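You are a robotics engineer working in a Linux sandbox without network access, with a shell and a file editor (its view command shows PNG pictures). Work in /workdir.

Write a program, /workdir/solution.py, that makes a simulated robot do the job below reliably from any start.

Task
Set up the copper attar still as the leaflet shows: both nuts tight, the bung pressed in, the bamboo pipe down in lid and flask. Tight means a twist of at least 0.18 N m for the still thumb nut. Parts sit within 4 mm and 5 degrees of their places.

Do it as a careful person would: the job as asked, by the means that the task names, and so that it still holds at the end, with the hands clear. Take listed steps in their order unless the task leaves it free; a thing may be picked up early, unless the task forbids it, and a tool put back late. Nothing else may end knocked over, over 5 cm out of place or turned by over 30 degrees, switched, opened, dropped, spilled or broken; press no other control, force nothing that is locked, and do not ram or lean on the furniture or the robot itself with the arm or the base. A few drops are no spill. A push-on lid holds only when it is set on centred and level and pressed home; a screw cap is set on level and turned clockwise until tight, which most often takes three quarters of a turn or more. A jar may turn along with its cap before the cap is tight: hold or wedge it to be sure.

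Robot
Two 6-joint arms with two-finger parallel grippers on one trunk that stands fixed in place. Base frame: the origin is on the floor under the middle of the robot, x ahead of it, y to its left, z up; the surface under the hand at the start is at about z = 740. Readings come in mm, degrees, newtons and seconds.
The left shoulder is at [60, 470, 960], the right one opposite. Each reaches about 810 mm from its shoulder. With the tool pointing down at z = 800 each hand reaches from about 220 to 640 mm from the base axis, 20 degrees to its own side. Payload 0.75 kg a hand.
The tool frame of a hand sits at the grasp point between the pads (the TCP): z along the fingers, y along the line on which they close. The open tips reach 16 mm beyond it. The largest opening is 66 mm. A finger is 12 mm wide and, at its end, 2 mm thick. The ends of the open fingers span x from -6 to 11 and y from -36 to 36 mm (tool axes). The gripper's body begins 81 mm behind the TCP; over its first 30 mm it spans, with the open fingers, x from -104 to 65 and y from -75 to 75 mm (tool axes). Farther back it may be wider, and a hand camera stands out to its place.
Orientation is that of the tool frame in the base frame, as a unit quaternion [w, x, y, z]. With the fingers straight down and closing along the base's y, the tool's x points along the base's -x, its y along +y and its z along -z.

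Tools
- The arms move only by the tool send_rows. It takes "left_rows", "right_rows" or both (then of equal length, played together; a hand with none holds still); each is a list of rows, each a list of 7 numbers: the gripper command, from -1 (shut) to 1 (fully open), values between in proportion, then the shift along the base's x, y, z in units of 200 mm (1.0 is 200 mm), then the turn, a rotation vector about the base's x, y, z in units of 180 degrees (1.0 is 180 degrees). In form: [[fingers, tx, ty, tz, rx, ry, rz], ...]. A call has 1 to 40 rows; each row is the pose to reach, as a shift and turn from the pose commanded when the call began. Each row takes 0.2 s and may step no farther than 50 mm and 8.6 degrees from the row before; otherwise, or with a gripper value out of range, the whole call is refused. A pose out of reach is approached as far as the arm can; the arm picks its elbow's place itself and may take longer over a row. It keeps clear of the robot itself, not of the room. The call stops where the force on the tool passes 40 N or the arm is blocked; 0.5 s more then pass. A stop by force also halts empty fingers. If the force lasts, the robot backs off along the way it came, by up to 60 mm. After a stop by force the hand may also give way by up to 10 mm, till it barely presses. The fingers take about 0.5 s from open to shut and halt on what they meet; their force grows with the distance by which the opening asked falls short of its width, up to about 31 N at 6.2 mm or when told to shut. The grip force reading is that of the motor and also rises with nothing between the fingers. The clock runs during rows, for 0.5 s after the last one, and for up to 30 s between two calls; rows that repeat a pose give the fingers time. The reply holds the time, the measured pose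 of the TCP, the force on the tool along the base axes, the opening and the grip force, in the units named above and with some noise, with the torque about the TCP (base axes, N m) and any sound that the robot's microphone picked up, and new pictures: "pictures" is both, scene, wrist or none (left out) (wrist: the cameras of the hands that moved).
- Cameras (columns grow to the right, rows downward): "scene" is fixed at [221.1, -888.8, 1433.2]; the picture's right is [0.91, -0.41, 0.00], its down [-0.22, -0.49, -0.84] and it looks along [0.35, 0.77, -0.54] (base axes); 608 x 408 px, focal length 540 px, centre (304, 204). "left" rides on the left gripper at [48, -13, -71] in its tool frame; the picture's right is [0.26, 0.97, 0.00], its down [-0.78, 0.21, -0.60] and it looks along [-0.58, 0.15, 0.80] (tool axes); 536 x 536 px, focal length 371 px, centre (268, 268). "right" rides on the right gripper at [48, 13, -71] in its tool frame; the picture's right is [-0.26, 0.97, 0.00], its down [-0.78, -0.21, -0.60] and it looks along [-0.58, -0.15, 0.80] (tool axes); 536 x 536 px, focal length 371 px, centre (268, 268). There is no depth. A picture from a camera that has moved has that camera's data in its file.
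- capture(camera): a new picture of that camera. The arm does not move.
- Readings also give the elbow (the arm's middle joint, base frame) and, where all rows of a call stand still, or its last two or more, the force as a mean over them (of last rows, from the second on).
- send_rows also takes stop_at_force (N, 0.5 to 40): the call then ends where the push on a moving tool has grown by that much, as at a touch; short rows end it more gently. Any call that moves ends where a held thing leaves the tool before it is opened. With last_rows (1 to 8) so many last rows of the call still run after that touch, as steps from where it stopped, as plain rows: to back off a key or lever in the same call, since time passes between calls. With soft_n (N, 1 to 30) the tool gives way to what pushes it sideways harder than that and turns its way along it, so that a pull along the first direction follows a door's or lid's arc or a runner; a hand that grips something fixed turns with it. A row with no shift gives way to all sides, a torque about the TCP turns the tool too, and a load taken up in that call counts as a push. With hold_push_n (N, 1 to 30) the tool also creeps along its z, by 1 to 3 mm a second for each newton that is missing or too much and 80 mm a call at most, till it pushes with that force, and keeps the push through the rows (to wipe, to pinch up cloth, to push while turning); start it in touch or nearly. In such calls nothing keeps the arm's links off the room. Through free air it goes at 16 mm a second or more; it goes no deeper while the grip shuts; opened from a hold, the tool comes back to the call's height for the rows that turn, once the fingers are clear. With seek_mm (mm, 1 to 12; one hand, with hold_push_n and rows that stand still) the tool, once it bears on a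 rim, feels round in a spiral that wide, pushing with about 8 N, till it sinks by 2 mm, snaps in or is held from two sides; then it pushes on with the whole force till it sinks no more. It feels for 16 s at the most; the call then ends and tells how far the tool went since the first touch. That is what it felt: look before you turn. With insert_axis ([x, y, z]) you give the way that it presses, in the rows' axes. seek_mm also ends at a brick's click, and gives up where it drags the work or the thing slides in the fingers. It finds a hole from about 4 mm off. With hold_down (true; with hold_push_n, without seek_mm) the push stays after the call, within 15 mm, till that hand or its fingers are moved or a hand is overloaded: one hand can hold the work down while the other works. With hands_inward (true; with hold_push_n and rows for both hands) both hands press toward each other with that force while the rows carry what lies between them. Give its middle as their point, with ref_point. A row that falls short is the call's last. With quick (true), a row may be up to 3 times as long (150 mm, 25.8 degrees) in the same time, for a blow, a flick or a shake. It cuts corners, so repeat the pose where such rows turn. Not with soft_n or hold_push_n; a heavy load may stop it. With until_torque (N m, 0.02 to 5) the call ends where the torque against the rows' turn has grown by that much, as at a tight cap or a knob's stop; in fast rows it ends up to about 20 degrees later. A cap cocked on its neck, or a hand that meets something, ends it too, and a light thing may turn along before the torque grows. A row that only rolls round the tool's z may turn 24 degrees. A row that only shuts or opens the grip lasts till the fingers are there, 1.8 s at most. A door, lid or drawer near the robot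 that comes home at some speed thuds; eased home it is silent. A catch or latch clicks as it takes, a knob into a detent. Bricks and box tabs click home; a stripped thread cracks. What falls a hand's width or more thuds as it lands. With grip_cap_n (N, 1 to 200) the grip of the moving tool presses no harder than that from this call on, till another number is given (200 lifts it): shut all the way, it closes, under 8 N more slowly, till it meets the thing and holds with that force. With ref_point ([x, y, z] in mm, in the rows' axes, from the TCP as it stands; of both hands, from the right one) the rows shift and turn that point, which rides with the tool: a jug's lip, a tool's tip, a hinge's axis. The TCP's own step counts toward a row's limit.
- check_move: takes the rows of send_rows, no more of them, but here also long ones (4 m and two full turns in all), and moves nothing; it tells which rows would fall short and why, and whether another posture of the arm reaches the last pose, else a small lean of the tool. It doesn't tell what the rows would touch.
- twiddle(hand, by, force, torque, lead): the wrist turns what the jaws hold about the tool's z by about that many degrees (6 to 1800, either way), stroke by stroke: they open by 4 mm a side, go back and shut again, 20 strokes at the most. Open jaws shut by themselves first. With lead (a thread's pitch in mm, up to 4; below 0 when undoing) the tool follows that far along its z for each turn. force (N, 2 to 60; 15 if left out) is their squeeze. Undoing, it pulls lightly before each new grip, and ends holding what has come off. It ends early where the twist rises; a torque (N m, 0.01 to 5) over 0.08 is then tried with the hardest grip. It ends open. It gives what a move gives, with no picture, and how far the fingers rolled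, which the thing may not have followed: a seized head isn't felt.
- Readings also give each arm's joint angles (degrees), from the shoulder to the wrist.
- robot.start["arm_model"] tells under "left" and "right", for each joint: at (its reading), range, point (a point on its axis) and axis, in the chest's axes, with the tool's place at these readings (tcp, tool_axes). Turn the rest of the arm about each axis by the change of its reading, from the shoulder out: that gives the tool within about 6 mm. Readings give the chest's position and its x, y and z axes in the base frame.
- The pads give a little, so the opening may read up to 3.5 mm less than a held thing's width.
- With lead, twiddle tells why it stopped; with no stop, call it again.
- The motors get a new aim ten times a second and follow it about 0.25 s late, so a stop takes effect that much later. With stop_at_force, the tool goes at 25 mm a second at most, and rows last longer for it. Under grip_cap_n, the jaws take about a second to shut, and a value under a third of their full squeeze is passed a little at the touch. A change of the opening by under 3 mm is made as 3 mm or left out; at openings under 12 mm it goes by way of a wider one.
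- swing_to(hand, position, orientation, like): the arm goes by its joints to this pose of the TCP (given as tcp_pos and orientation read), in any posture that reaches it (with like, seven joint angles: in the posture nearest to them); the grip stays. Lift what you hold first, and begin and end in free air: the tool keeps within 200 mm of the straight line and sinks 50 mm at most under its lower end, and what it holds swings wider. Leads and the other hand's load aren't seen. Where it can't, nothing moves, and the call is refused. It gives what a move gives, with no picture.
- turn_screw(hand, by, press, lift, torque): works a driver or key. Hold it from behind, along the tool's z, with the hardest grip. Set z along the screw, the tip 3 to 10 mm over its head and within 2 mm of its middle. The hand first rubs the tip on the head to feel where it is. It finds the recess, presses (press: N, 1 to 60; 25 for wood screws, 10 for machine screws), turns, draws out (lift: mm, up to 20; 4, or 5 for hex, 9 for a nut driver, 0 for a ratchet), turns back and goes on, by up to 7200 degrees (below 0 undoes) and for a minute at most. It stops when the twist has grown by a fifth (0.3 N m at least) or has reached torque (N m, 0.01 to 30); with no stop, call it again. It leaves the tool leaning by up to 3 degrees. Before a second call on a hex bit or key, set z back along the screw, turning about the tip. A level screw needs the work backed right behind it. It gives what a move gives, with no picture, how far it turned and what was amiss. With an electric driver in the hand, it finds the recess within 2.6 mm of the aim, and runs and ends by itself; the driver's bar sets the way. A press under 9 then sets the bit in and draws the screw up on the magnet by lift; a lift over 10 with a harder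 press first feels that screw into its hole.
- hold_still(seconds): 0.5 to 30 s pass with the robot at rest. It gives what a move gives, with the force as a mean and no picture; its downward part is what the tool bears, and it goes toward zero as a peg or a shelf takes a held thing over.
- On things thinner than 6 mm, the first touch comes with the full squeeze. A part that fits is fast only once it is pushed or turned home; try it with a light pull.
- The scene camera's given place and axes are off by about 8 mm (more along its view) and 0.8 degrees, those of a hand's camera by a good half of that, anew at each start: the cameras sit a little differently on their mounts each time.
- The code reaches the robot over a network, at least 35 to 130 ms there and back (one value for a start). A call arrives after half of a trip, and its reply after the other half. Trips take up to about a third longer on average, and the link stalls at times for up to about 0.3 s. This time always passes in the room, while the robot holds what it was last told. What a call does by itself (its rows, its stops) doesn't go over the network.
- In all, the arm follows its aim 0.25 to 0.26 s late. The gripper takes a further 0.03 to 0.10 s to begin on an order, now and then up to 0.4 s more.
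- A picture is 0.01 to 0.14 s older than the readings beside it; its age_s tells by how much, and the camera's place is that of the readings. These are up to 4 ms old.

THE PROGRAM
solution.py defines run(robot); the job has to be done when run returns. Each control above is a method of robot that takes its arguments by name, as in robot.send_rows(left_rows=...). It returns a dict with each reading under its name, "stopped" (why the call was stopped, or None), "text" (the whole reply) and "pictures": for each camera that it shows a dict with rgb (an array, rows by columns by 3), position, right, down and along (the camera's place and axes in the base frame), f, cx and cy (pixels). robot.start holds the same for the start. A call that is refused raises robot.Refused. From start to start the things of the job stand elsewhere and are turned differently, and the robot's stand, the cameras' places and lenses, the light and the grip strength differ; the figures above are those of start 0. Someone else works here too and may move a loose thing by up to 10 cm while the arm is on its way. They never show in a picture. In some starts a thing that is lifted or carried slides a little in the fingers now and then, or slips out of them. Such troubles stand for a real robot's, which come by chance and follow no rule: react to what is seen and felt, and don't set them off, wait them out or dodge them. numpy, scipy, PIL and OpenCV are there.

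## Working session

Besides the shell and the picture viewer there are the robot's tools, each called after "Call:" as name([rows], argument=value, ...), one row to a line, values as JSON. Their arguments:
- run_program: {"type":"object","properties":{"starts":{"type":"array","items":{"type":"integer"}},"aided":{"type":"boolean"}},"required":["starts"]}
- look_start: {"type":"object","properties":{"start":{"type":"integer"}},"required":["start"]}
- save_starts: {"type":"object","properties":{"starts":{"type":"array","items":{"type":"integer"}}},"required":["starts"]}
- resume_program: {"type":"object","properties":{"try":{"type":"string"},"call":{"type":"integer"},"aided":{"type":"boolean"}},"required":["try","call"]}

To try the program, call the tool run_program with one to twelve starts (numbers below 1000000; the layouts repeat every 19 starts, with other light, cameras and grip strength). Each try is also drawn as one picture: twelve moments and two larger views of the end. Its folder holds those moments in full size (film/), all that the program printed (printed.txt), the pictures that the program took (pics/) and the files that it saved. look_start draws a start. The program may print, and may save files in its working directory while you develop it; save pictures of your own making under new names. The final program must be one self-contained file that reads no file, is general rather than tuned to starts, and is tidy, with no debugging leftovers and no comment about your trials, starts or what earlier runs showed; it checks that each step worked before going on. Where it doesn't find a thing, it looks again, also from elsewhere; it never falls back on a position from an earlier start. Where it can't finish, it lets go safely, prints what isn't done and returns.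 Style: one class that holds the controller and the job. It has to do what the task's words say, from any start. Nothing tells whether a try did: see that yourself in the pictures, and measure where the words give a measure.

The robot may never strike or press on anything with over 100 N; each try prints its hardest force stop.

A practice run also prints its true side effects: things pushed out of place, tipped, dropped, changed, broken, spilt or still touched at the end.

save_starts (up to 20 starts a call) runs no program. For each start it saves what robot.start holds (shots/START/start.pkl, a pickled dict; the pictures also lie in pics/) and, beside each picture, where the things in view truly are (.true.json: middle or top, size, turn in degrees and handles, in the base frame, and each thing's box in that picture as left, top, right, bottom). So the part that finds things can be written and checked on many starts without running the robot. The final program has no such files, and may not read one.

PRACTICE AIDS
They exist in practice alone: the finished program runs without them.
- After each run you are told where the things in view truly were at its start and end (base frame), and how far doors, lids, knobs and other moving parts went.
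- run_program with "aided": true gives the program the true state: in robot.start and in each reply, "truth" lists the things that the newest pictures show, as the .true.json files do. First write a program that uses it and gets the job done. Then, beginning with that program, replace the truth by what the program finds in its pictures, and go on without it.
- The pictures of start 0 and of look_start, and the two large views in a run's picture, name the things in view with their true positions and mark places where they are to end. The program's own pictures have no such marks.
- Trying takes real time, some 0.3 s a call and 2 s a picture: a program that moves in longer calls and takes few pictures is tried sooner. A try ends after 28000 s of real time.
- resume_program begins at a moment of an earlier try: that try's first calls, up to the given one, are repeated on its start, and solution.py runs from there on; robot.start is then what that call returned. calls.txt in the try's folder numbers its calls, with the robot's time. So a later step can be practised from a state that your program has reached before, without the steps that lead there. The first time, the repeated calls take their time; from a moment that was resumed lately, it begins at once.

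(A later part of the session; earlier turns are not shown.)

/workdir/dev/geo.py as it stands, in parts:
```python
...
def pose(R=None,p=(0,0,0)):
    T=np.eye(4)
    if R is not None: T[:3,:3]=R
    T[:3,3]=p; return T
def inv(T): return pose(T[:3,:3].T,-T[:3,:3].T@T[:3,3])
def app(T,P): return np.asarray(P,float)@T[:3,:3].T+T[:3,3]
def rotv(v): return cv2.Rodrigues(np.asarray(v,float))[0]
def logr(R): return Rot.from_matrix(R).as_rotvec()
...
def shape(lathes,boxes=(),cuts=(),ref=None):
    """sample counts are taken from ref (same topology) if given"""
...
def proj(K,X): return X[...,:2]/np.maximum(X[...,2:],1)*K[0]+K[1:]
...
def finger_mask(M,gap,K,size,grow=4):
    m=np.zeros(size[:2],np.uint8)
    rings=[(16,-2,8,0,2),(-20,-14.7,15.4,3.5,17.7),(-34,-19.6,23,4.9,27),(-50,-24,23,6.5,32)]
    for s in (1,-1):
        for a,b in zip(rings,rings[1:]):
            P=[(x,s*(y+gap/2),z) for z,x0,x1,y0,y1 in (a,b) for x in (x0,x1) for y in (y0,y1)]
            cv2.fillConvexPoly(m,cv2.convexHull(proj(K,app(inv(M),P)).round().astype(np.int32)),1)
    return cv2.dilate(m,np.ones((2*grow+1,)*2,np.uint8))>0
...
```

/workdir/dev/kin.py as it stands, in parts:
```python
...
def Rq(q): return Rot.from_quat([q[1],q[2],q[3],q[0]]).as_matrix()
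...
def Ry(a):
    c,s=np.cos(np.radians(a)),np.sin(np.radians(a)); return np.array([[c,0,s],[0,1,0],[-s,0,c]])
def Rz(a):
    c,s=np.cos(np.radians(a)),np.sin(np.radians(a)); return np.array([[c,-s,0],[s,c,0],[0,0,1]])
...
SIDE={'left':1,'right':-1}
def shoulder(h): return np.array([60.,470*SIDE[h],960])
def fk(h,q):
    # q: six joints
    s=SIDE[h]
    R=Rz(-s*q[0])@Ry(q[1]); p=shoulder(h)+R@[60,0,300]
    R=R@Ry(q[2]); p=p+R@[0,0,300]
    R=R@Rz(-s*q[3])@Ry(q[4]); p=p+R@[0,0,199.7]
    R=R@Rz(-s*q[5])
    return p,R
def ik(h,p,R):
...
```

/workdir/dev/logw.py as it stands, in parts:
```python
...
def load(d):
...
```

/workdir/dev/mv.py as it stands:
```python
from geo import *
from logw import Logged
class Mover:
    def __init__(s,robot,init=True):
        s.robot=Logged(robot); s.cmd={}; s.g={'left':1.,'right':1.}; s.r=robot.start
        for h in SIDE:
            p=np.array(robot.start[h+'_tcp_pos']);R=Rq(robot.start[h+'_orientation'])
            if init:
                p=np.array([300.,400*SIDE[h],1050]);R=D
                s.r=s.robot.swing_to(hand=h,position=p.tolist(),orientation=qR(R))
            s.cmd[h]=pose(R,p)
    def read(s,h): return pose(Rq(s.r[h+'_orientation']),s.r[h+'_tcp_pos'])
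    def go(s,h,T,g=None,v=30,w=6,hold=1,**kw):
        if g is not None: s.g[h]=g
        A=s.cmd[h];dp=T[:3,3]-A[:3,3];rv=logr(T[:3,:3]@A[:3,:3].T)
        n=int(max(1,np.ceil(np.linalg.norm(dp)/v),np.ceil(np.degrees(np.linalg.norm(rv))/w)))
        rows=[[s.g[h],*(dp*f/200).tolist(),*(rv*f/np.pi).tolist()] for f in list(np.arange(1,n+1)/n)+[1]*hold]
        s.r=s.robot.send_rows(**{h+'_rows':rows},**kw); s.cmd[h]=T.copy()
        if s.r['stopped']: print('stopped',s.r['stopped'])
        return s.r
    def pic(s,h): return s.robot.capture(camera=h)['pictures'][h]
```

View /workdir/v/m1.png

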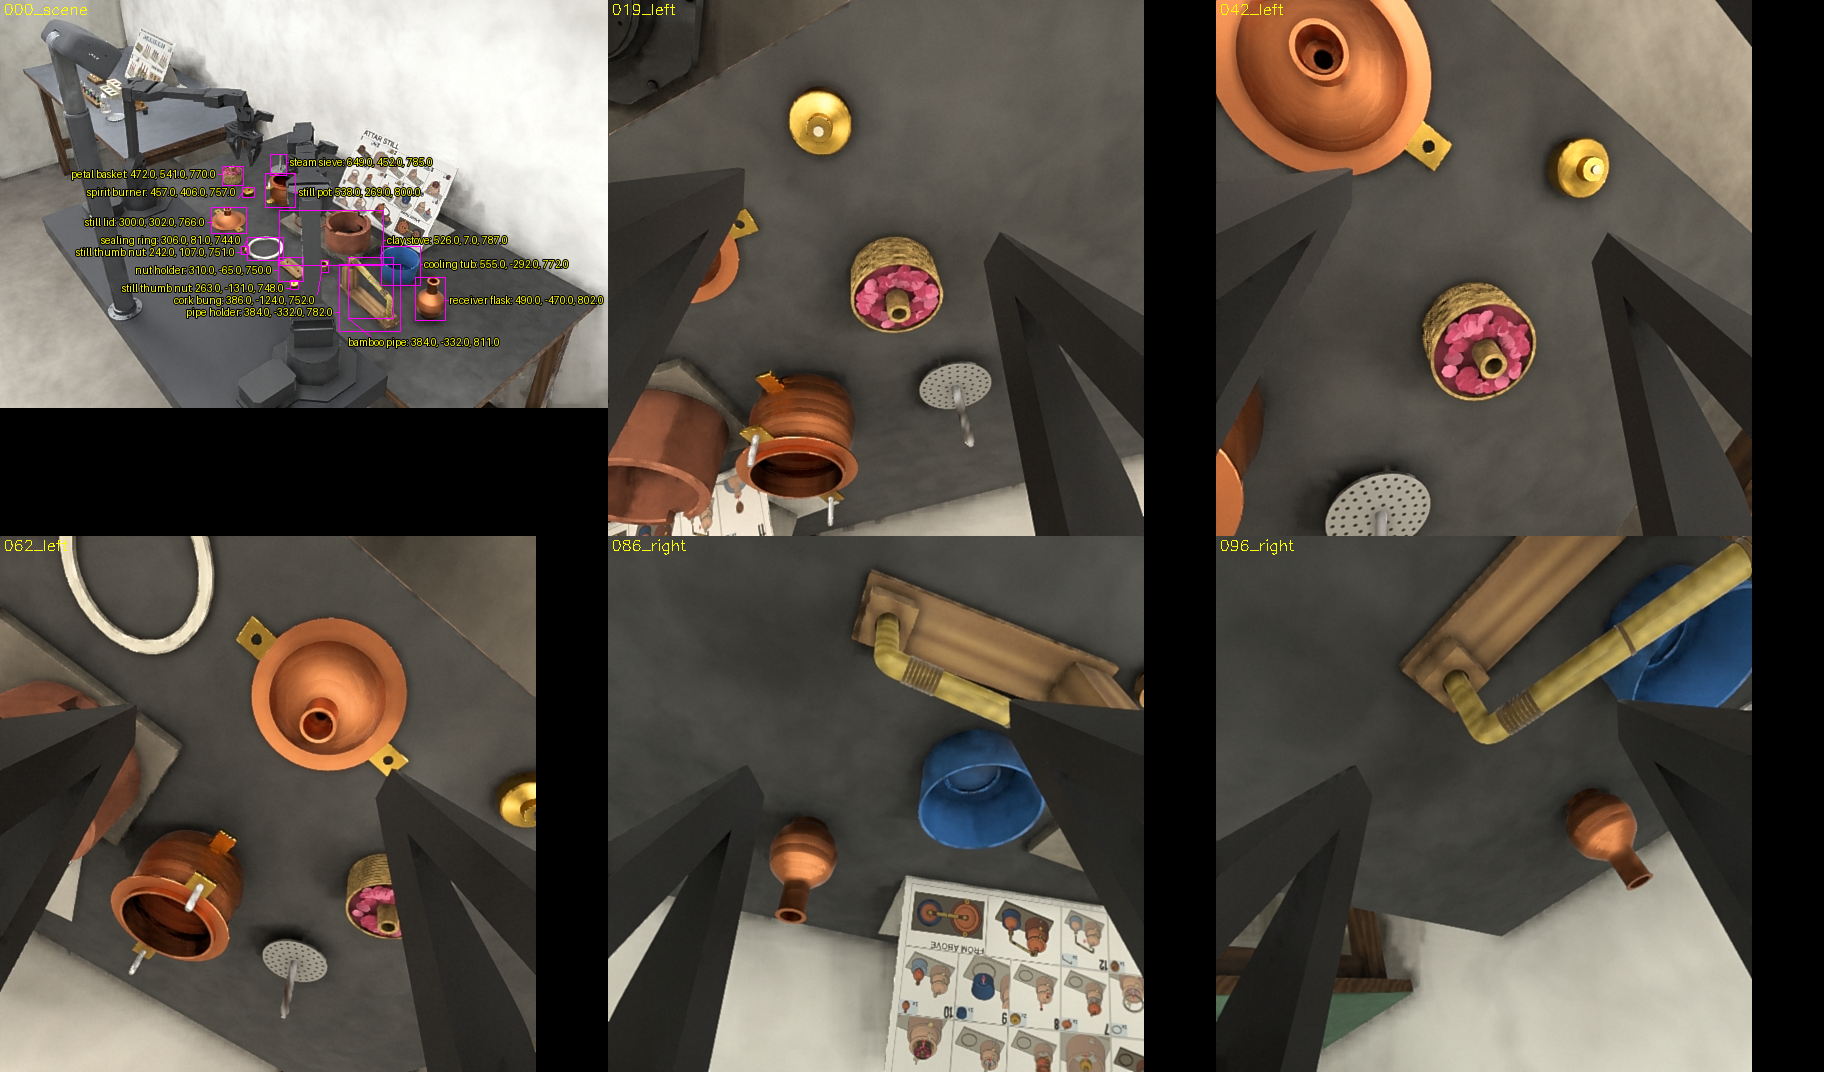

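View /workdir/v/m.png

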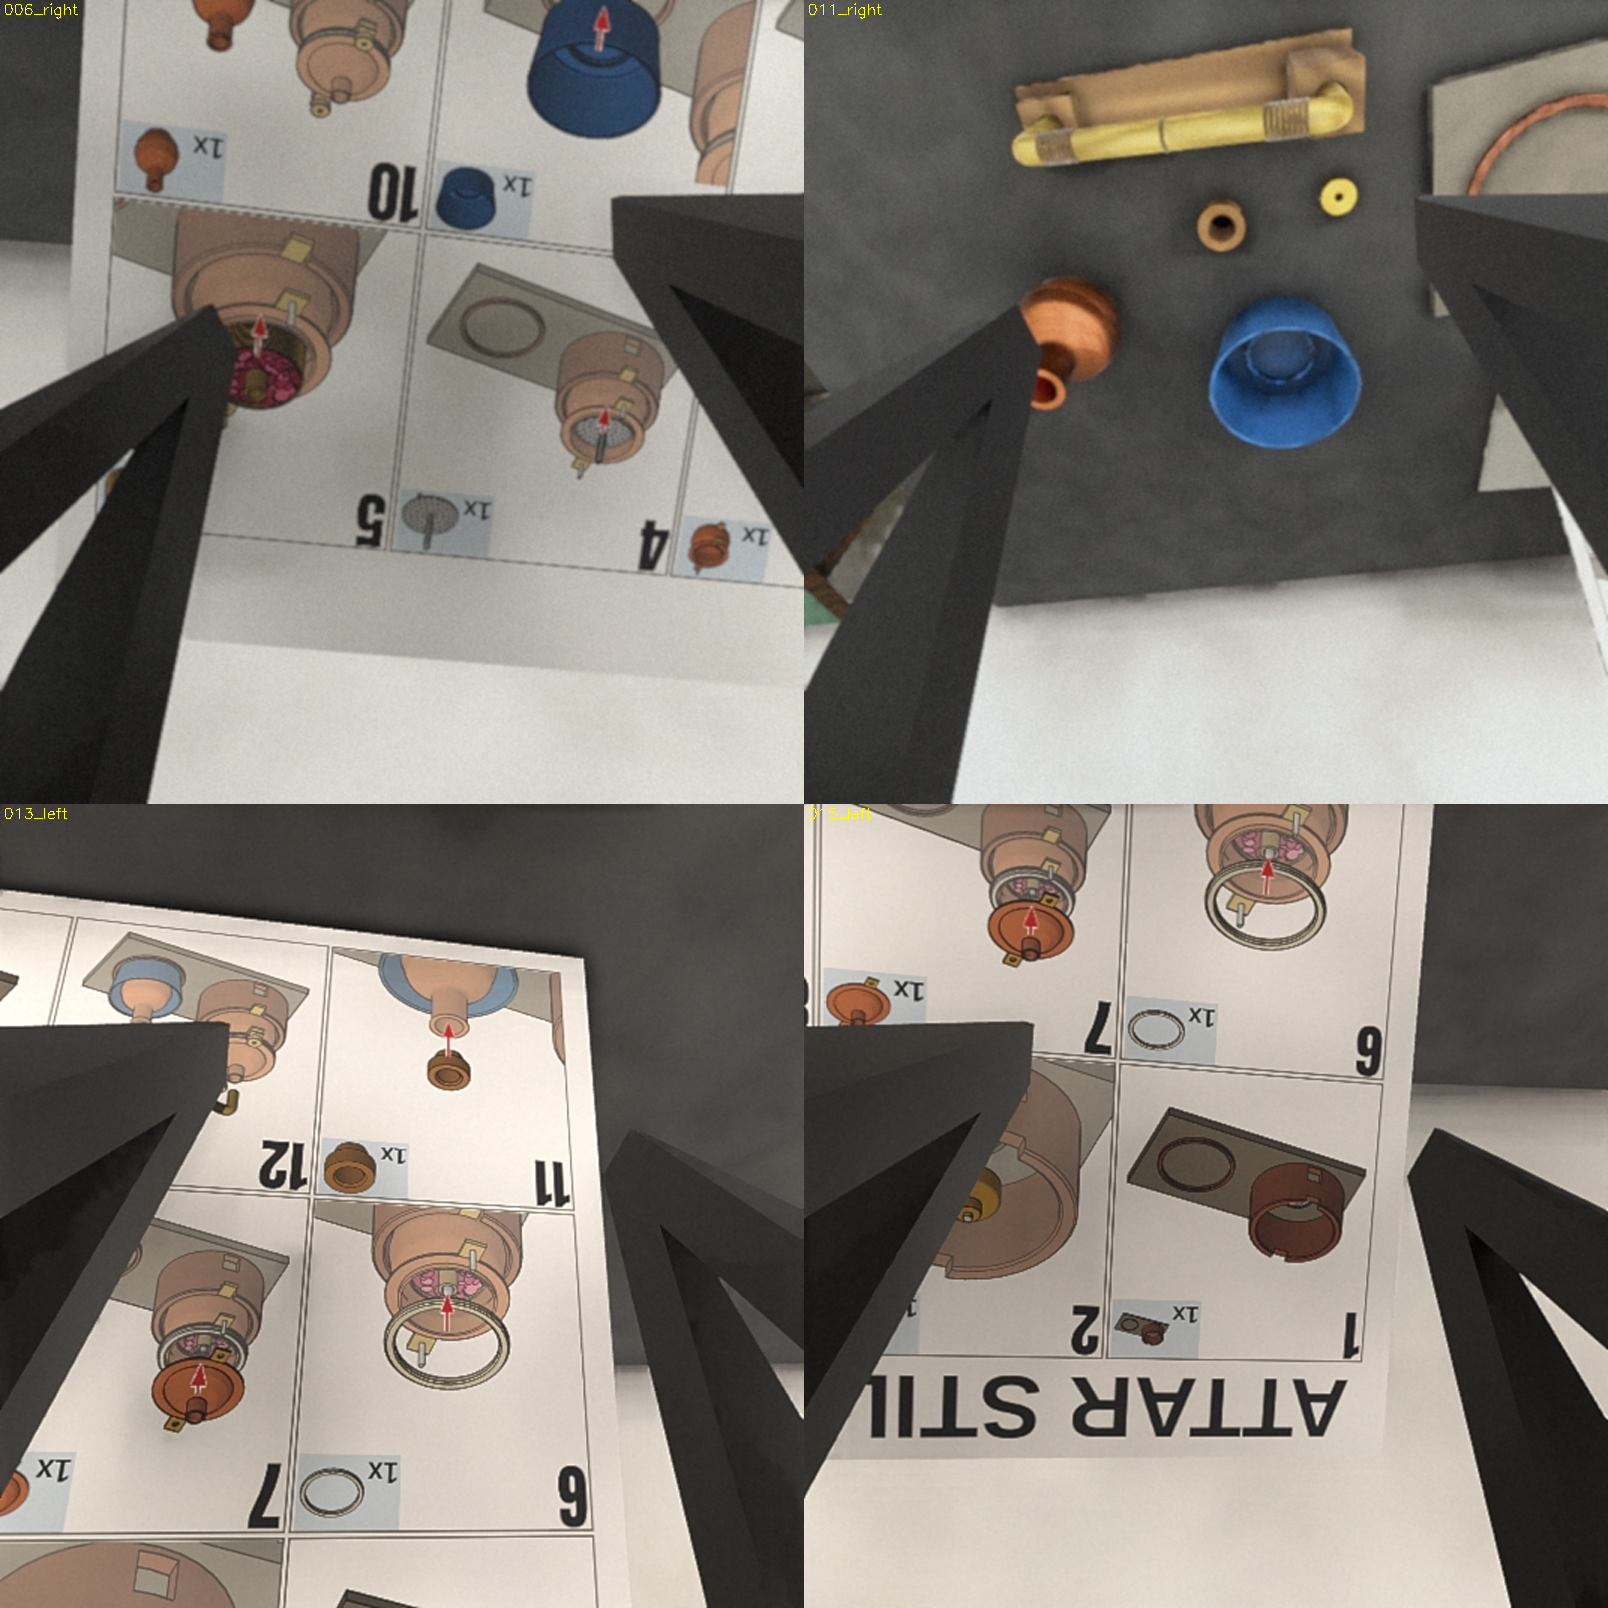

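```bash
cd /workdir/dev; export OMP_NUM_THREADS=1; cat > k1.py <<'E'
from geo import *
from logw import load
def jac(h,q):
    p,R=fk(h,q);J=[]
    for i in range(6):
        d=np.zeros(6);d[i]=1e-3;p2,R2=fk(h,q+d);J.append(np.r_[(p2-p)/1000,logr(R2@R.T)]/np.radians(1e-3))
    return np.array(J)
E=[];TQ=[]
for run in (7,8,10):
    L=load(run);cmd={}
    for n,name,kw,r in L:
        if name=='swing_to': cmd[kw['hand']]=pose(Rq(kw['orientation']),kw['position'])
        if name=='send_rows':
            for h in SIDE:
                if h+'_rows' in kw and cmd.get(h) is not None:
                    w=np.array(kw[h+'_rows'][-1]);cmd[h]=pose(rotv(w[4:]*np.pi)@cmd[h][:3,:3],cmd[h][:3,3]+w[1:4]*200)
                    if r['stopped'] or 'out of reach' in r['text']: cmd[h]=None;continue
                    q=ik(h,np.array(r[h+'_tcp_pos']),Rq(r[h+'_orientation']))[0];u=ik(h,cmd[h][:3,3],cmd[h][:3,:3])[0]
                    E.append(u-q);TQ.append(jac(h,q)@np.r_[r.get(h+'_mean force',r[h+'_wrist_force']),r[h+'_torque']])
print({k:v for k,v in r.items() if k.startswith('left')})
E=np.array(E);TQ=np.array(TQ);print(len(E))
for i in range(6):
    a=np.polyfit(E[:,i],TQ[:,i],1);print(i,a.round(3),'Nm/deg',np.corrcoef(E[:,i],TQ[:,i])[0,1].round(2),E[:,i].min().round(1),E[:,i].max().round(1))
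E
python3 k1.py
cat > sv.py <<'E'
from geo import *
rng=np.random.default_rng(0)
def mount(h):
    s=SIDE[h];R=np.array([[.26*s,.97,0],[-.78,.21*s,-.6],[-.58,.15*s,.8]]).T;U,_,V=np.linalg.svd(R);return pose(U@V,[48,-13*s,-71])
K=np.array([371,268,268.]);MASK={h:finger_mask(mount(h),66,K,(536,536),12) for h in SIDE}
def tool(h,v):
    s=SIDE[h];az,r,z,t,yaw=v;p=shoulder(h)+Rz(-s*az)@[r,0,0];p[2]=z;return pose(Rz(-s*az)@Ry(-t)@Rz(s*yaw)@D,p)
GP=np.array([(x,y,z) for x in(-104,70) for y in(-75,75) for z in(-70,-120)]+[(0,36,16),(0,-36,16)])
grid=np.array([(x,y,745) for x in range(160,841,40) for y in range(-40,681,40)],float)
LM=np.array([(320,70,744),(330,270,745),(540,260,830),(540,260,760),(450,450,780),(660,420,760),(500,85,835),(420,160,754),(420,-160,754),(500,-90,760),(380,400,770)],float)
def F(h,q,x): p,R=fk(h,q+x[:6]);return pose(R,p+x[6:9])
def seen(h,C,P):
    X=app(inv(C),P);uv=proj(K,X);ok=(X[:,2]>50)&(uv>15).all(1)&(uv<520).all(1);ok[ok]=~MASK[h][uv[ok,1].astype(int),uv[ok,0].astype(int)];return ok,uv,X
h='left';c=[]
while len(c)<900:
    v=(rng.integers(-3,15)*5,rng.integers(11,35)*20,rng.integers(47,57)*20,rng.integers(-5,9)*5,rng.integers(-15,16)*10)
    T=tool(h,v);q,d=ik(h,T[:3,3],T[:3,:3]);G=app(T,GP)
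    if d>585 or not 25<q[4]<120 or G[:,2].min()<915 or ((G[:,2]<1050)&(G[:,0]>470+(G[:,2]-740)*.53)&(G[:,1]<370)).any() or G[:,0].max()>740 or G[:,1].min()<-150: continue
    C=T@mount(h);ok,uv,X=seen(h,C,grid);dist=np.linalg.norm(X,axis=1);cov=ok*np.clip((C[2,3]-740)/dist/.85,0,1)**3
    ok,uv,X=seen(h,C,LM);N=9+2*len(LM);J=np.zeros((len(LM),2,N))
    for i in range(9): x=np.zeros(9);x[i]=.01;J[:,:,i]=(proj(K,app(inv(F(h,q,x)@mount(h)),LM))-uv)/.01
    for a in range(2):
        d=(proj(K,app(inv(C),LM+np.eye(3)[a]*.01))-uv)/.01
        for k in range(len(LM)): J[k,:,9+2*k+a]=d[k]
    J=(J/np.hypot(.3,.25*371/X[:,2])[:,None,None])[ok].reshape(-1,N);c.append((v,cov,J.T@J,ok.sum()))
W=[]
for k,t,yaw in ((6,30,0),(6,0,90),(2,10,0),(1,0,-90),(5,30,0),(6,30,160),(0,0,0)):
    p=LM[k]+[0,0,20];az=np.degrees(np.arctan2(p[1]-470,p[0]-60));q,_=ik(h,p,Rz(az)@Ry(-t)@Rz(yaw)@D);J=np.zeros((3,N))
    for i in range(9): x=np.zeros(9);x[i]=.01;J[:,i]=(F(h,q,x)[:3,3]-F(h,q,x*0)[:3,3])/.01
    J[0,9+2*k]=J[1,10+2*k]=-1;W.append(J)
W=np.vstack(W);P0=np.diag(np.r_[[1/9]*6,1/16,1/16,1,[1e-4]*(N-9)])
def cost(ix):
    cov=sum(c[i][1] for i in ix);H=P0+sum(c[i][2] for i in ix);e=np.sqrt(np.trace(W@np.linalg.solve(H,W.T))/7);return e+4*np.exp(-cov*.9).mean(),e,cov
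c=[a for a in c if a[3]>=3]
ix=list(range(10))
for it in range(3):
    for k in range(10): ix[k]=min(range(len(c)),key=lambda j:cost(ix[:k]+[j]+ix[k+1:])[0]+(j in ix[:k]+ix[k+1:]))
    print(cost(ix)[:2])
print(sorted([tuple(map(int,c[i][0])) for i in ix],key=lambda v:v[4]));print(cost(ix)[2].reshape(18,-1)[::2,::2].round(1))
E
python3 sv.py
```

```text
{'left_tcp_pos': [749.7, 456.0, 900.5], 'left_orientation': [0.319, -0.164, 0.932, -0.057], 'left_wrist_force': [-0.5, -0.1, -4.5], 'left_torque': [0.11, -0.09, -0.09], 'left_finger_gap': 66.0, 'left_finger_force': 0.0, 'left_joint angles': [1.4, 51.0, 0.0, 47.4, -1.1, 43.8, 21.8], 'left_elbow': [331.1, 463.0, 1102.1], "left joints allow a turn about the tool's z of": [190.0, -150.0]}
263
0 [-0.613  0.022] Nm/deg -0.41 -0.4 0.4
1 [-0.268 -0.103] Nm/deg -0.17 -2.4 -0.2
2 [-3.649 -1.788] Nm/deg -0.73 -1.8 0.2
3 [-0.114 -0.024] Nm/deg -0.16 -0.4 0.6
4 [-0.415  0.269] Nm/deg -0.07 -0.8 0.6
5 [-0.149  0.004] Nm/deg -0.65 -0.6 0.7
(np.float64(0.7244559986100398), np.float64(0.34732614992077665))
(np.float64(0.7053959251296196), np.float64(0.3781076842638078))
(np.float64(0.7053959251296196), np.float64(0.3781076842638078))
[(0, 520, 1120, 20, -150), (30, 480, 960, 25, -150), (10, 460, 1120, 20, -130), (-15, 520, 1100, 30, -110), (-15, 240, 1080, -15, -60), (-10, 360, 1100, -20, -10), (60, 220, 1120, -10, 10), (10, 260, 1060, -15, 20), (70, 420, 1080, -15, 70), (50, 560, 1040, 40, 120)]
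[[0.9 1.1 2.4 3.6 3.9 3.4 1.6 1.  1.  0.8]
 [2.1 3.4 3.8 4.1 3.4 4.6 3.6 3.5 3.  1.9]
 [1.6 2.6 4.2 4.6 6.7 5.7 4.6 4.4 3.3 2. ]
 [2.6 2.8 4.9 5.4 5.6 3.6 5.  3.8 3.  2. ]
 [3.6 4.4 6.  6.  5.1 4.1 5.8 2.  2.9 1.7]
 [3.  4.3 5.6 6.2 5.6 3.7 5.1 2.9 3.7 1.6]
 [2.2 3.1 3.4 4.5 4.2 5.  4.6 3.9 2.6 1.5]
 [1.7 2.5 2.7 3.9 3.8 4.2 4.3 2.6 2.3 2.2]
 [1.3 2.  2.8 2.9 3.3 3.5 2.2 2.1 2.1 1.9]]
```

```bash
mkdir -p /workdir/src; cd /workdir/src; cat > a_math.py <<'E'
"""Sets up the copper attar still with two arms and their hand cameras.

Lengths are in mm and angles in degrees; a pose is a 4x4 matrix in the base frame.
The arms first calibrate themselves on the parts that they see. Each part is then
found by its outline, gripped, measured in the fingers, set in its place and checked.
"""
import itertools
from types import SimpleNamespace as Record

import cv2
import numpy as np
from scipy.optimize import least_squares
from scipy.spatial.transform import Rotation

# ---------------------------------------------------------------- poses

X, Y, Z = 0, 1, 2
SAME = np.eye(4)
UP = np.array([0.0, 0.0, 1.0])
TABLE = 740.0


def shift(x=0.0, y=0.0, z=0.0):
    pose = np.eye(4)
    pose[:3, 3] = x, y, z
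    return pose


def turn(axis, degrees):
    """A turn about a coordinate axis; an array of angles gives an array of poses."""
    angle = np.radians(degrees)
    pose = np.tile(SAME, np.shape(angle) + (1, 1))
    i, j = (axis + 1) % 3, (axis + 2) % 3
    pose[..., i, i] = pose[..., j, j] = np.cos(angle)
    pose[..., j, i] = np.sin(angle)
    pose[..., i, j] = -np.sin(angle)
    return pose


def motion(six):
    """The pose for a shift and a rotation vector."""
    pose = shift(*six[:3])
    pose[:3, :3] = Rotation.from_rotvec(six[3:], degrees=True).as_matrix()
    return pose


def rotation_vector(pose):
    return Rotation.from_matrix(pose[..., :3, :3]).as_rotvec(degrees=True)


def difference(goal, start):
    """The shift and rotation vector, in base axes, that lead from start to goal."""
    return np.r_[goal[:3, 3] - start[:3, 3], rotation_vector(goal @ inverse(start))]


def inverse(pose):
    return np.linalg.inv(pose)


def apply(pose, points):
    return np.asarray(points, float) @ pose[:3, :3].T + pose[:3, 3]


def length(vectors):
    return np.linalg.norm(vectors, axis=-1)


def unit(vectors):
    return vectors / np.maximum(length(vectors), 1e-9)[..., None]


def lean(pose):
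    return np.degrees(np.arccos(np.clip(pose[..., 2, 2], -1, 1)))


def heading(pose):
    return np.degrees(np.arctan2(pose[1, 0] - pose[0, 1], pose[0, 0] + pose[1, 1]))


# ---------------------------------------------------------------- the arms

DOWN = turn(Y, 180)
JOINT_AXES = (Z, Y, Y, Z, Y, Z)
UPPER_ARM, ELBOW_OFFSET, FOREARM, HAND = 300.0, 60.0, 300.0, 199.7
LINKS = (SAME, shift(ELBOW_OFFSET, 0, UPPER_ARM), shift(z=FOREARM), SAME, shift(z=HAND), SAME)
JOINT_LOW = np.array([-170, -100, 27, -165, 14, -170])
JOINT_HIGH = np.array([170, 68, 172, 165, 123, 170])
ARM_ERROR_SPREAD = np.array([3, 3, 3, 3, 3, 3, 4, 4, 0.5])


def shoulder(side):
    return np.array([60.0, 470.0 * side, 960.0])


def joint_frames(side, joints):
    """The frames of the six joints, then that of the tool."""
    frames = [shift(*shoulder(side))]
    for axis, angle, link in zip(JOINT_AXES, joints, LINKS):
        frames.append(frames[-1] @ turn(axis, angle) @ link)
    return frames


def tool_pose(side, joints):
    return joint_frames(side, joints)[-1]


def joint_screws(side, joints):
    """For each joint: the motion of the base's origin and the turn, per radian."""
    frames = zip(joint_frames(side, joints), JOINT_AXES)
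    return np.array([np.r_[np.cross(f[:3, 3], f[:3, axis]), f[:3, axis]] for f, axis in frames])


def joint_angles(side, pose):
    """Elbow-up joint angles for tool poses; the elbow comes out straight beyond reach."""
    wrist = pose[..., :3, 3] - HAND * pose[..., :3, 2] - shoulder(side)
    upper = np.hypot(UPPER_ARM, ELBOW_OFFSET)
    kink = np.arctan2(ELBOW_OFFSET, UPPER_ARM)
    cosine = (length(wrist) ** 2 - upper ** 2 - FOREARM ** 2) / (2 * upper * FOREARM)
    bend = np.arccos(np.clip(cosine, -1, 1))
    pitch = np.arctan2(length(wrist[..., :2]), wrist[..., 2]) - kink
    pitch = pitch - np.arctan2(FOREARM * np.sin(bend), upper + FOREARM * np.cos(bend))
    arm = np.degrees([np.arctan2(wrist[..., 1], wrist[..., 0]), pitch, bend + kink])
    rest = turn(Y, -arm[1] - arm[2]) @ turn(Z, -arm[0]) @ pose
    twist = np.degrees(np.arctan2(rest[..., 1, 2], rest[..., 0, 2]))
    roll = np.degrees(np.arctan2(rest[..., 2, 1], -rest[..., 2, 0]))
    return np.stack([*arm, twist, lean(rest), roll], axis=-1)


def servo_lag(joints):
    """How far each joint sags under the arm's weight, and how far friction holds it back."""
    lever = np.sin(np.radians([joints[1] + 11.3, joints[1] + joints[2], sum(joints[[1, 2, 4]])]))
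    sag = np.array([0, lever @ (0.93, 1.08, 0.42) - 0.5, 0.63, 0, 0.3 * lever[2], 0])
    return sag, np.array([0.25, 0.44 + 0.46 * lever[0], 0.5, 0.15, 0.15, 0.4])


def reach_pose(side, swing, radius, height, tilt, yaw):
    """A tool pose in the arm's own terms: swung inward, tilted outward, turned about itself."""
    base = shift(*shoulder(side)[:2]) @ turn(Z, -side * swing) @ shift(radius, 0, height)
    return base @ turn(Y, -tilt) @ turn(Z, side * yaw) @ DOWN


E
cat > b_parts.py <<'E'
# ---------------------------------------------------------------- the parts

COPPER, WOOD, YELLOW, PINK, BLUE, PALE, GREY, ANY = (1 << bit for bit in range(8))
EDGE_STEP = 1.5
THIN = 4.0


def spaced(extent):
    """Fractions that put points along an edge of this extent."""
    count = max(1, int(extent / EDGE_STEP))
    return (np.arange(count)[:, None] + 0.5) / count


def edge_rows(points, tangent, face_a, face_b):
    return np.stack(np.broadcast_arrays(points, tangent, face_a, face_b), axis=1)


def turned(colour, profile, at=SAME):
    """A body of revolution; its (r, z) profile runs out along the bottom and up the outside."""
    starts = np.array(profile, float)
    ends = np.roll(starts, -1, axis=0)
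    along, extent = unit(ends - starts), length(ends - starts)
    faces = np.c_[along[:, 1], -along[:, 0]]
    edges, flanks = [], []
    for i, (radius, height) in enumerate(starts):
        under_thin_plate = faces[i - 1, 1] < -0.9 and faces[i, 0] > 0.99 and extent[i] < THIN
        if radius > 0 and not under_thin_plate:
            angle = 2 * np.pi * spaced(2 * np.pi * radius)
            out = np.c_[np.cos(angle), np.sin(angle), 0 * angle]
            sides = (out * face[0] + UP * face[1] for face in faces[[i - 1, i]])
            edges.append(edge_rows(out * radius + UP * height, np.cross(UP, out), *sides))
        if faces[i, 0] > 0.05:
            points = starts[i] + spaced(extent[i]) * (ends[i] - starts[i])
            flanks += [np.r_[point, faces[i]] for point in points]
    walls = [(a, b) for a, b in zip(starts, ends) if a[0] + b[0] > 0]
    return Record(colour=colour, at=at, edges=np.vstack(edges), flanks=np.array(flanks), walls=walls)


def tube(colour, inner, outer, bottom, top, at=SAME):
    return turned(colour, [(inner, bottom), (outer, bottom), (outer, top), (inner, top)], at)


def block(colour, x, y, z, at=SAME):
    bounds, axes, edges = np.sort(np.array([x, y, z], float)), np.eye(3), []
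    size = bounds[:, 1] - bounds[:, 0]
    for axis, i, j in itertools.product(range(3), (0, 1), (0, 1)):
        u, v = (axis + 1) % 3, (axis + 2) % 3
        points = bounds[:, 0] + size * (spaced(size[axis]) * axes[axis] + i * axes[u] + j * axes[v])
        if size[Z] >= THIN or points[0, Z] > bounds[Z, 1] - 0.01:
            edges.append(edge_rows(points, axes[axis], axes[u] * (2 * i - 1), axes[v] * (2 * j - 1)))
    return Record(colour=colour, at=at, edges=np.vstack(edges), walls=None, bounds=bounds)


def solid(period, *pieces):
    """A part made of pieces; it looks the same after a turn by period (0: any turn)."""
    edges = np.vstack([p.edges @ p.at[:3, :3].T + np.outer([1, 0, 0, 0], p.at[:3, 3]) for p in pieces])
    colours = np.concatenate([np.full(len(p.edges), p.colour, np.uint8) for p in pieces])
    points = edges[:, 0]
    middle = (points.min(axis=0) + points.max(axis=0)) / 2
    return Record(period=period, pieces=pieces, edges=edges, colours=colours, points=points,
                  sharp=(edges[:, 2] * edges[:, 3]).sum(axis=1) < 0.65,
                  middle=middle, radius=length(points - middle).max())


def cane(start, end):
    """A length of bamboo with round ends, between two (x, z) points."""
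    run = np.subtract(end, start)
    cap = np.array([(0, -8), (4, -6.9), (6.9, -4), (8, 0)])
    profile = np.vstack([cap, cap[::-1] * (1, -1) + (0, length(run))])
    return turned(YELLOW, profile, shift(start[0], 0, start[1]) @ turn(Y, np.degrees(np.arctan2(*run))))


FIRE_X, TUB_X, STUD_Y, LEG_X = -85.0, 90.0, 73.0, 87.5
BOTH = (1, -1)
SHAPES = dict(
    stove=solid(
        360, block(ANY, (-170, 170), (-85, 85), (0, 14)),
        turned(COPPER, [(63, 14), (76, 14), (76, 93), (74, 95), (65, 95), (63, 93)], shift(FIRE_X)),
        tube(ANY, 24, 28, 14, 19.5, shift(FIRE_X)), tube(COPPER, 54, 60, 14, 20.5, shift(TUB_X))),
    leaflet=solid(
        360, block(PALE, (-210, 210), (0, 299), (-2, 0), shift(0, -96, 1) @ turn(X, 62))),
    pot=solid(
        180, turned(COPPER, [(0, 0), (46, 0), (57.7, 20), (57.7, 60), (48.5, 82), (48.5, 90), (62, 90),
                             (62, 93), (49, 93), (49, 99.6), (46, 99.6), (46, 82), (55, 60), (55, 20),
                             (45, 3), (0, 3)]),
        *(tube(PALE | GREY, 0, 3, 93.2, 121, shift(y=s * STUD_Y)) for s in BOTH),
        *(block(YELLOW, (-11, 11), (61 * s, 84 * s), (90, 93.2)) for s in BOTH),
        *(block(YELLOW | WOOD | COPPER, (-10, 10), (57 * s, 82 * s), (30, 33)) for s in BOTH)),
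    lid=solid(
        180, turned(COPPER, [(10.5, 0), (62, 0), (62, 3), (46.8, 3), (41, 12.6), (27, 25), (13, 29.7),
                             (13, 52), (10.5, 52)]),
        *(block(YELLOW, (-11, 11), (61 * s, 85.5 * s), (0, 3)) for s in BOTH),
        *(tube(YELLOW, 0, 4, 2.9, 3.05, shift(y=s * STUD_Y)) for s in BOTH)),
    tub=solid(0, turned(BLUE, [(0, 0), (51.4, 0), (60, 64), (56.7, 64), (48.7, 4), (30, 4), (30, 10.5),
                               (27, 10.5), (27, 4), (0, 4)])),
    flask=solid(0, turned(COPPER, [(0, 0), (23, 0), (34, 18), (42, 41), (36, 65), (14.6, 88), (14.6, 121),
                                   (17, 122), (17, 125), (11.1, 125), (11.1, 88), (0, 88)])),
    basket=solid(
        0, tube(YELLOW | WOOD, 37.6, 40, 0, 42), tube(YELLOW | WOOD, 6.1, 9.5, 0, 60),
        tube(PINK, 9.5, 37.6, 33, 36)),
    ring=solid(0, turned(PALE, [(52.5, 0), (58.7, 0), (61, 2.3), (61, 5.7), (58.7, 8), (52.5, 8),
                                (50.2, 5.7), (50.2, 2.3)])),
    rack=solid(
        360, block(WOOD, (-110, 110), (-25, 25), (0, 10)),
        block(WOOD, (-18, 18), (-18, 18), (10, 84), shift(-LEG_X)),
        block(WOOD, (-18, 18), (-18, 18), (10, 27.5), shift(LEG_X))),
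    pipe=solid(
        360, tube(YELLOW, 0, 8, 56, 108, shift(-LEG_X)), tube(YELLOW, 0, 8, 0, 75.6, shift(LEG_X)),
        cane((-LEG_X, 108), (LEG_X, 75.6))),
    sieve=solid(0, turned(PALE, [(0, 18), (42.3, 18), (42.3, 20), (4.8, 20), (4.8, 85), (2, 91), (0, 91)])),
    holder=solid(
        180, block(WOOD, (-50, 50), (-22, 22), (0, 12)),
        *(tube(ANY, 0, 2, 12, 20, shift(28 * s)) for s in BOTH)),
    burner=solid(
        0, turned(YELLOW, [(0, 0), (22, 0), (21.5, 16.7), (8.5, 20.4), (8.5, 29.2), (0, 29.2)]),
        tube(ANY, 0, 3.1, 29.2, 34)),
    bung=solid(0, turned(WOOD, [(8.8, 0), (10.5, 0), (11, 12), (17, 12), (17, 24), (10.4, 24), (8.8, 21)])),
    nut=solid(0, tube(YELLOW, 2.9, 12.5, 0, 16)))


def wall_distances(walls, origin, ray):
    """For each wall of a turned piece, how far the rays go till they cross it (nan: never)."""
    rr, ro, oo = ((a[:, :2] * b[:, :2]).sum(axis=1) for a, b in ((ray, ray), (ray, origin), (origin, origin)))
    for (r0, z0), (r1, z1) in walls:
        if z0 == z1:
            way = (z0 - origin[:, Z]) / ray[:, Z]
            square = oo + 2 * way * ro + way * way * rr
            yield np.where((square - r0 * r0) * (square - r1 * r1) < 0, way, np.nan)
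            continue
        slope = (r1 - r0) / (z1 - z0)
        radius, growth = r0 + slope * (origin[:, Z] - z0), slope * ray[:, Z]
        a, b, c = rr - growth ** 2, ro - radius * growth, oo - radius ** 2
        root = np.sqrt(b * b - a * c)
        for way in ((-b - root) / a, (-b + root) / a):
            height = origin[:, Z] + way * ray[:, Z]
            yield np.where((height - z0) * (height - z1) < 0, way, np.nan)


def first_hit(thing, origins, rays, skin=0.4):
    """How far unit rays go till they meet a thing."""
    ways = np.full(len(origins), np.inf)
    to_middle = apply(thing.pose, thing.shape.middle) - origins
    ahead = np.maximum((to_middle * rays).sum(axis=1), 0)
    near = np.flatnonzero(length(to_middle) ** 2 - ahead ** 2 < thing.shape.radius ** 2)
    for piece in thing.shape.pieces if len(near) else ():
        frame = thing.pose @ piece.at
        origin, ray = (origins[near] - frame[:3, 3]) @ frame[:3, :3], rays[near] @ frame[:3, :3]
        with np.errstate(all="ignore"):
            if piece.walls:
                hits = np.array(list(wall_distances(piece.walls, origin, ray)))
            else:
                slabs = (piece.bounds.T[:, None] - origin) / ray
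                hits = np.array([slabs.min(axis=0).max(axis=1), slabs.max(axis=0).min(axis=1)])
                hits[:, ~(hits[0] < hits[1])] = np.nan
            ways[near] = np.minimum(ways[near], np.where(hits > skin, hits, np.inf).min(axis=0))
    return ways


def outline(shape, eye):
    """The edges that show from an eye: points, tangents, outward directions, colours, silhouette flags."""
    points, tangents, face_a, face_b = shape.edges.transpose(1, 0, 2)
    front_a, front_b = ((face * (eye - points)).sum(axis=1) > 0 for face in (face_a, face_b))
    rim = front_a != front_b
    keep = rim | (shape.sharp & front_a)
    found = [(points[keep], tangents[keep], (face_a + face_b)[keep], shape.colours[keep], rim[keep])]
    for piece, side in itertools.product(shape.pieces, BOTH):
        if not piece.walls:
            continue
        local = apply(inverse(piece.at), eye)
        r, z, out_r, out_z = piece.flanks.T
        cosine = (r + out_z * (z - local[Z]) / out_r) / max(length(local[:2]), 1e-6)
        keep = abs(cosine) < 0.97
        angle = np.arctan2(local[Y], local[X]) + side * np.arccos(np.clip(cosine, -1, 1))
        radial = np.c_[np.cos(angle), np.sin(angle)]
        at, along, out = (np.c_[radial * a[:, None], b][keep] @ piece.at[:3, :3].T
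                          for a, b in ((r, z), (-out_z, out_r), (out_r, out_z)))
        found.append((at + piece.at[:3, 3], along, out,
                      np.full(len(at), piece.colour, np.uint8), np.ones(len(at), bool)))
    return [np.concatenate(column) for column in zip(*found)]


E
cat > c_pictures.py <<'E'
# ---------------------------------------------------------------- pictures

# Cross-sections of a finger: z, then its extent in x and, from the pad outward, in y.
FINGER = ((16, -2, 8, 0, 2), (-20, -14.7, 15.4, 3.5, 17.7), (-34, -19.6, 23, 4.9, 27), (-50, -24, 23, 6.5, 32))
FINGER_EDGES = (((7.93, 1.96, 16), (0.206, 0.435, -1), np.arange(2, 30, 1.0)),
                ((-1.92, 0, 16), (-0.352, 0.098, -1), np.arange(2, 48, 1.5)),
                ((-1.92, 0, 16), (1, 0, 0), np.arange(1.5, 9, 1.0)))


def camera_pose(picture):
    pose = shift(*picture["position"])
    axes = np.c_[picture["right"], picture["down"], picture["along"]]
    pose[:3, :3] = Rotation.from_matrix(axes).as_matrix()
    return pose


def project(lens, points):
    return points[..., :2] / np.maximum(points[..., 2:], 1) * lens[0] + lens[1:]


def edge_normals(lens, points, tangents):
    along = unit(project(lens, points + 0.1 * tangents) - project(lens, points))
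    return np.c_[-along[:, 1], along[:, 0]]


def sample(image, pixels, mode=cv2.INTER_NEAREST):
    return cv2.remap(image, pixels.astype(np.float32), None, mode)


def colour_flags(rgb, grey):
    """The colour names that fit each pixel, with the table's grey as the reference."""
    balanced = cv2.GaussianBlur((rgb / grey).astype(np.float32), (0, 0), 0.8)
    hue, saturation, value = cv2.split(cv2.cvtColor(balanced, cv2.COLOR_RGB2HSV))
    flags = np.full(hue.shape, ANY, np.uint8)
    for flag, low, high, least in ((COPPER, 4, 28, 0.35), (WOOD, 24, 38, 0.28), (YELLOW, 35, 62, 0.28),
                                   (PINK, 315, 360, 0.25), (BLUE, 190, 240, 0.35)):
        flags[(hue > low) & (hue < high) & (saturation > least) & (value > 0.3)] |= flag
    flags[(saturation < 0.22) & (value > 1.25)] |= PALE
    flags[(saturation < 0.22) & (value <= 1.25)] |= GREY
    return flags


def find_edges(image, pixels, normals, reach, least, flags=None, colours=None):
    """Along each normal, the offset of the likeliest edge, and whether there is one."""
    steps = np.arange(-reach - 3, reach + 3.01, 0.5)
    lines = pixels[:, None] + normals[:, None] * steps[:, None]
    aside = 1.5 * np.c_[normals[:, 1], -normals[:, 0]][:, None]
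    profile = sum(sample(image, lines + k * aside, cv2.INTER_LINEAR) for k in (-1, 0, 1)) / 3
    slope = length(profile[:, 6:-4] - profile[:, 4:-6])
    before, here, after, steps = slope[:, :-2], slope[:, 1:-1], slope[:, 2:], steps[6:-6]
    peak = (here >= before) & (here > after) & (here > least)
    if flags is not None:
        tinted = (sample(flags, lines) & colours[:, None]) > 0
        peak &= tinted[:, 2:-10] | tinted[:, 10:-2]
    score = peak * np.minimum(here, 40) ** 0.7 * np.exp(-0.5 * (steps / (0.55 * reach)) ** 2)
    best = np.arange(len(score)), score.argmax(axis=1)
    between = (before - after)[best] / np.minimum((before - 2 * here + after)[best], -1e-6)
    return np.where(peak[best], steps[best[1]] + between / 4, 0), peak[best]


def contrast(inside, outside, colours):
    """+1 where a colour ends at an outline, -1 where it begins, 0 where that can't be seen."""
    known = (inside > 0) & (outside > 0)
    return (((inside & colours) > 0).astype(np.int8) - ((outside & colours) > 0)) * known


def best_shift(flags, seen, reach):
    """The shift in the picture that lays a silhouette on its colours, and how well it lies."""
    use = np.flatnonzero(seen.rim & (seen.colours != ANY))
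    if len(use) < 8:
        return np.zeros(2), 0.0
    use = use[::1 + len(use) // 70]
    steps = np.linspace(-reach, reach, 1 + 2 * min(int(reach), 18))
    shifts = np.stack(np.meshgrid(steps, steps), axis=-1).reshape(-1, 2)
    pixels, score = seen.pixels[use, None] + shifts, 0
    for width in (2, 3 + reach / 15):
        across = width * seen.normals[use, None]
        sides = sample(flags, pixels - across), sample(flags, pixels + across)
        score = score + contrast(*sides, seen.colours[use, None]).mean(axis=0) / 2
    return shifts[score.argmax()], score.max()


def finger_mask(mount, view):
    mask = np.zeros(view.rgb.shape[:2], np.uint8)
    for side, sections in itertools.product(BOTH, zip(FINGER, FINGER[1:])):
        corners = [(x, side * (y + view.gap / 2), z) for z, x0, x1, y0, y1 in sections
                   for x in (x0, x1) for y in (y0, y1)]
        pixels = project(view.lens, apply(inverse(mount), corners))
        cv2.fillConvexPoly(mask, cv2.convexHull(pixels.round().astype(np.int32)), 1)
    return cv2.dilate(mask, np.ones((11, 11), np.uint8)) > 0


def fit_mount(views, nominal):
    """Where a camera sits on its hand, from the fingers' edges; also the share of edges that fit."""
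    lens, error = views[0].lens, np.zeros(6)

    def from_tool(six):
        return inverse(nominal @ motion(six))

    def misfit(six, points, targets, normals):
        across = ((project(lens, apply(from_tool(six), points)) - targets) * normals).sum(axis=1)
        return np.r_[across, six[:3] / 4, six[3:] / 0.4]

    for reach in (70, 40, 20, 10, 5, 3):
        matches, tried = [], 0
        for view in views:
            image = np.maximum(view.rgb, 60 if reach > 3 else 0).astype(np.float32)
            image = np.pad(cv2.GaussianBlur(image, (0, 0), 0.7), ((80, 80), (80, 80), (0, 0)), "edge")
            for side, (start, along, steps) in itertools.product(BOTH, FINGER_EDGES):
                points = (start + np.outer(steps, along) + (0, view.gap / 2, 0)) * (1, side, 1)
                local = apply(from_tool(error), points)
                pixels, normals = project(lens, local), edge_normals(lens, local, local[1] - local[0])
                offsets, found = find_edges(image, pixels + 80, normals, reach, 25)
                inside = (pixels > 2).all(axis=1) & (pixels < len(view.rgb) - 3).all(axis=1)
                matches.append([a[found & inside] for a in (points, pixels + normals * offsets[:, None], normals)])
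                tried += inside.sum()
        matches = [np.vstack(column) for column in zip(*matches)]
        result = least_squares(misfit, error, loss="soft_l1", f_scale=max(0.5, reach / 8), args=matches)
        error = result.x
    return nominal @ motion(error), (abs(result.fun[:-6]) < 0.7).sum() / tried


E
cat > /workdir/dev/build.sh <<'E'
#!/bin/bash
# concatenates the sources; with an argument, solution.py becomes a dev wrapper round that experiment
cd /workdir; cat src/*.py > dev/still.py
if [ -n "$1" ]; then (cat dev/still.py; echo; echo "import sys; sys.path.insert(0,'/workdir/dev'); from logw import Logged"; cat dev/hooks.py dev/$1) > solution.py; else cp dev/still.py solution.py; fi
python3 -m py_compile solution.py; wc -l solution.py
E
chmod +x /workdir/dev/build.sh; cd /workdir/dev; touch hooks.py; python3 - <<'E'
from logw import load
L=load(10)
print(L[-1][3]['text']); print(L[0][3].keys())
E
cat /workdir/runs/010_start0/calls.txt | head -5 | cut -c1-200
```

```text
time_s: 235.8
left_tcp_pos: [749.7, 456.0, 900.5]
left_orientation: [0.319, -0.164, 0.932, -0.057]
left_wrist_force: [-0.5, -0.1, -4.5]
left_torque: [0.11, -0.09, -0.09]
left_finger_gap: 66.0
left_finger_force: 0.0
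left_joint angles: [1.4, 51.0, 0.0, 47.4, -1.1, 43.8, 21.8]
left_elbow: [331.1, 463.0, 1102.1]
right_tcp_pos: [300.0, -399.4, 1045.8]
right_orientation: [-0.007, 0.0, 1.0, -0.004]
right_wrist_force: [4.7, 2.6, 1.7]
right_torque: [-0.05, 0.08, -0.05]
right_finger_gap: 66.0
right_finger_force: 0.1
right_joint angles: [16.6, -19.9, 0.0, 113.1, -0.2, 87.7, 16.6]
right_elbow: [16.1, -483.1, 1261.9]
left joints allow a turn about the tool's z of: [190.0, -150.0]
chest position: [-0.2, -0.1, 960.1]
chest axes: [[1.0, 0.0, 0.0], [0.0, 1.0, 0.0], [0.0, 0.0, 1.0]]
dict_keys(['stopped', 'text', 'time_s', 'left_tcp_pos', 'left_orientation', 'left_wrist_force', 'left_torque', 'left_finger_gap', 'left_finger_force', 'left_joint angles', 'left_elbow', 'right_tcp_pos', 'right_orientation', 'right_wrist_force', 'right_torque', 'right_finger_gap', 'right_finger_force', 'right_joint angles', 'right_elbow', 'chest position', 'chest axes', 'pictures', 'arm_model'])
1 1.6 s swing_to
2 3.5 s swing_to
3 6.3 s send_rows
4 8.6 s send_rows
5 10.8 s send_rows
```

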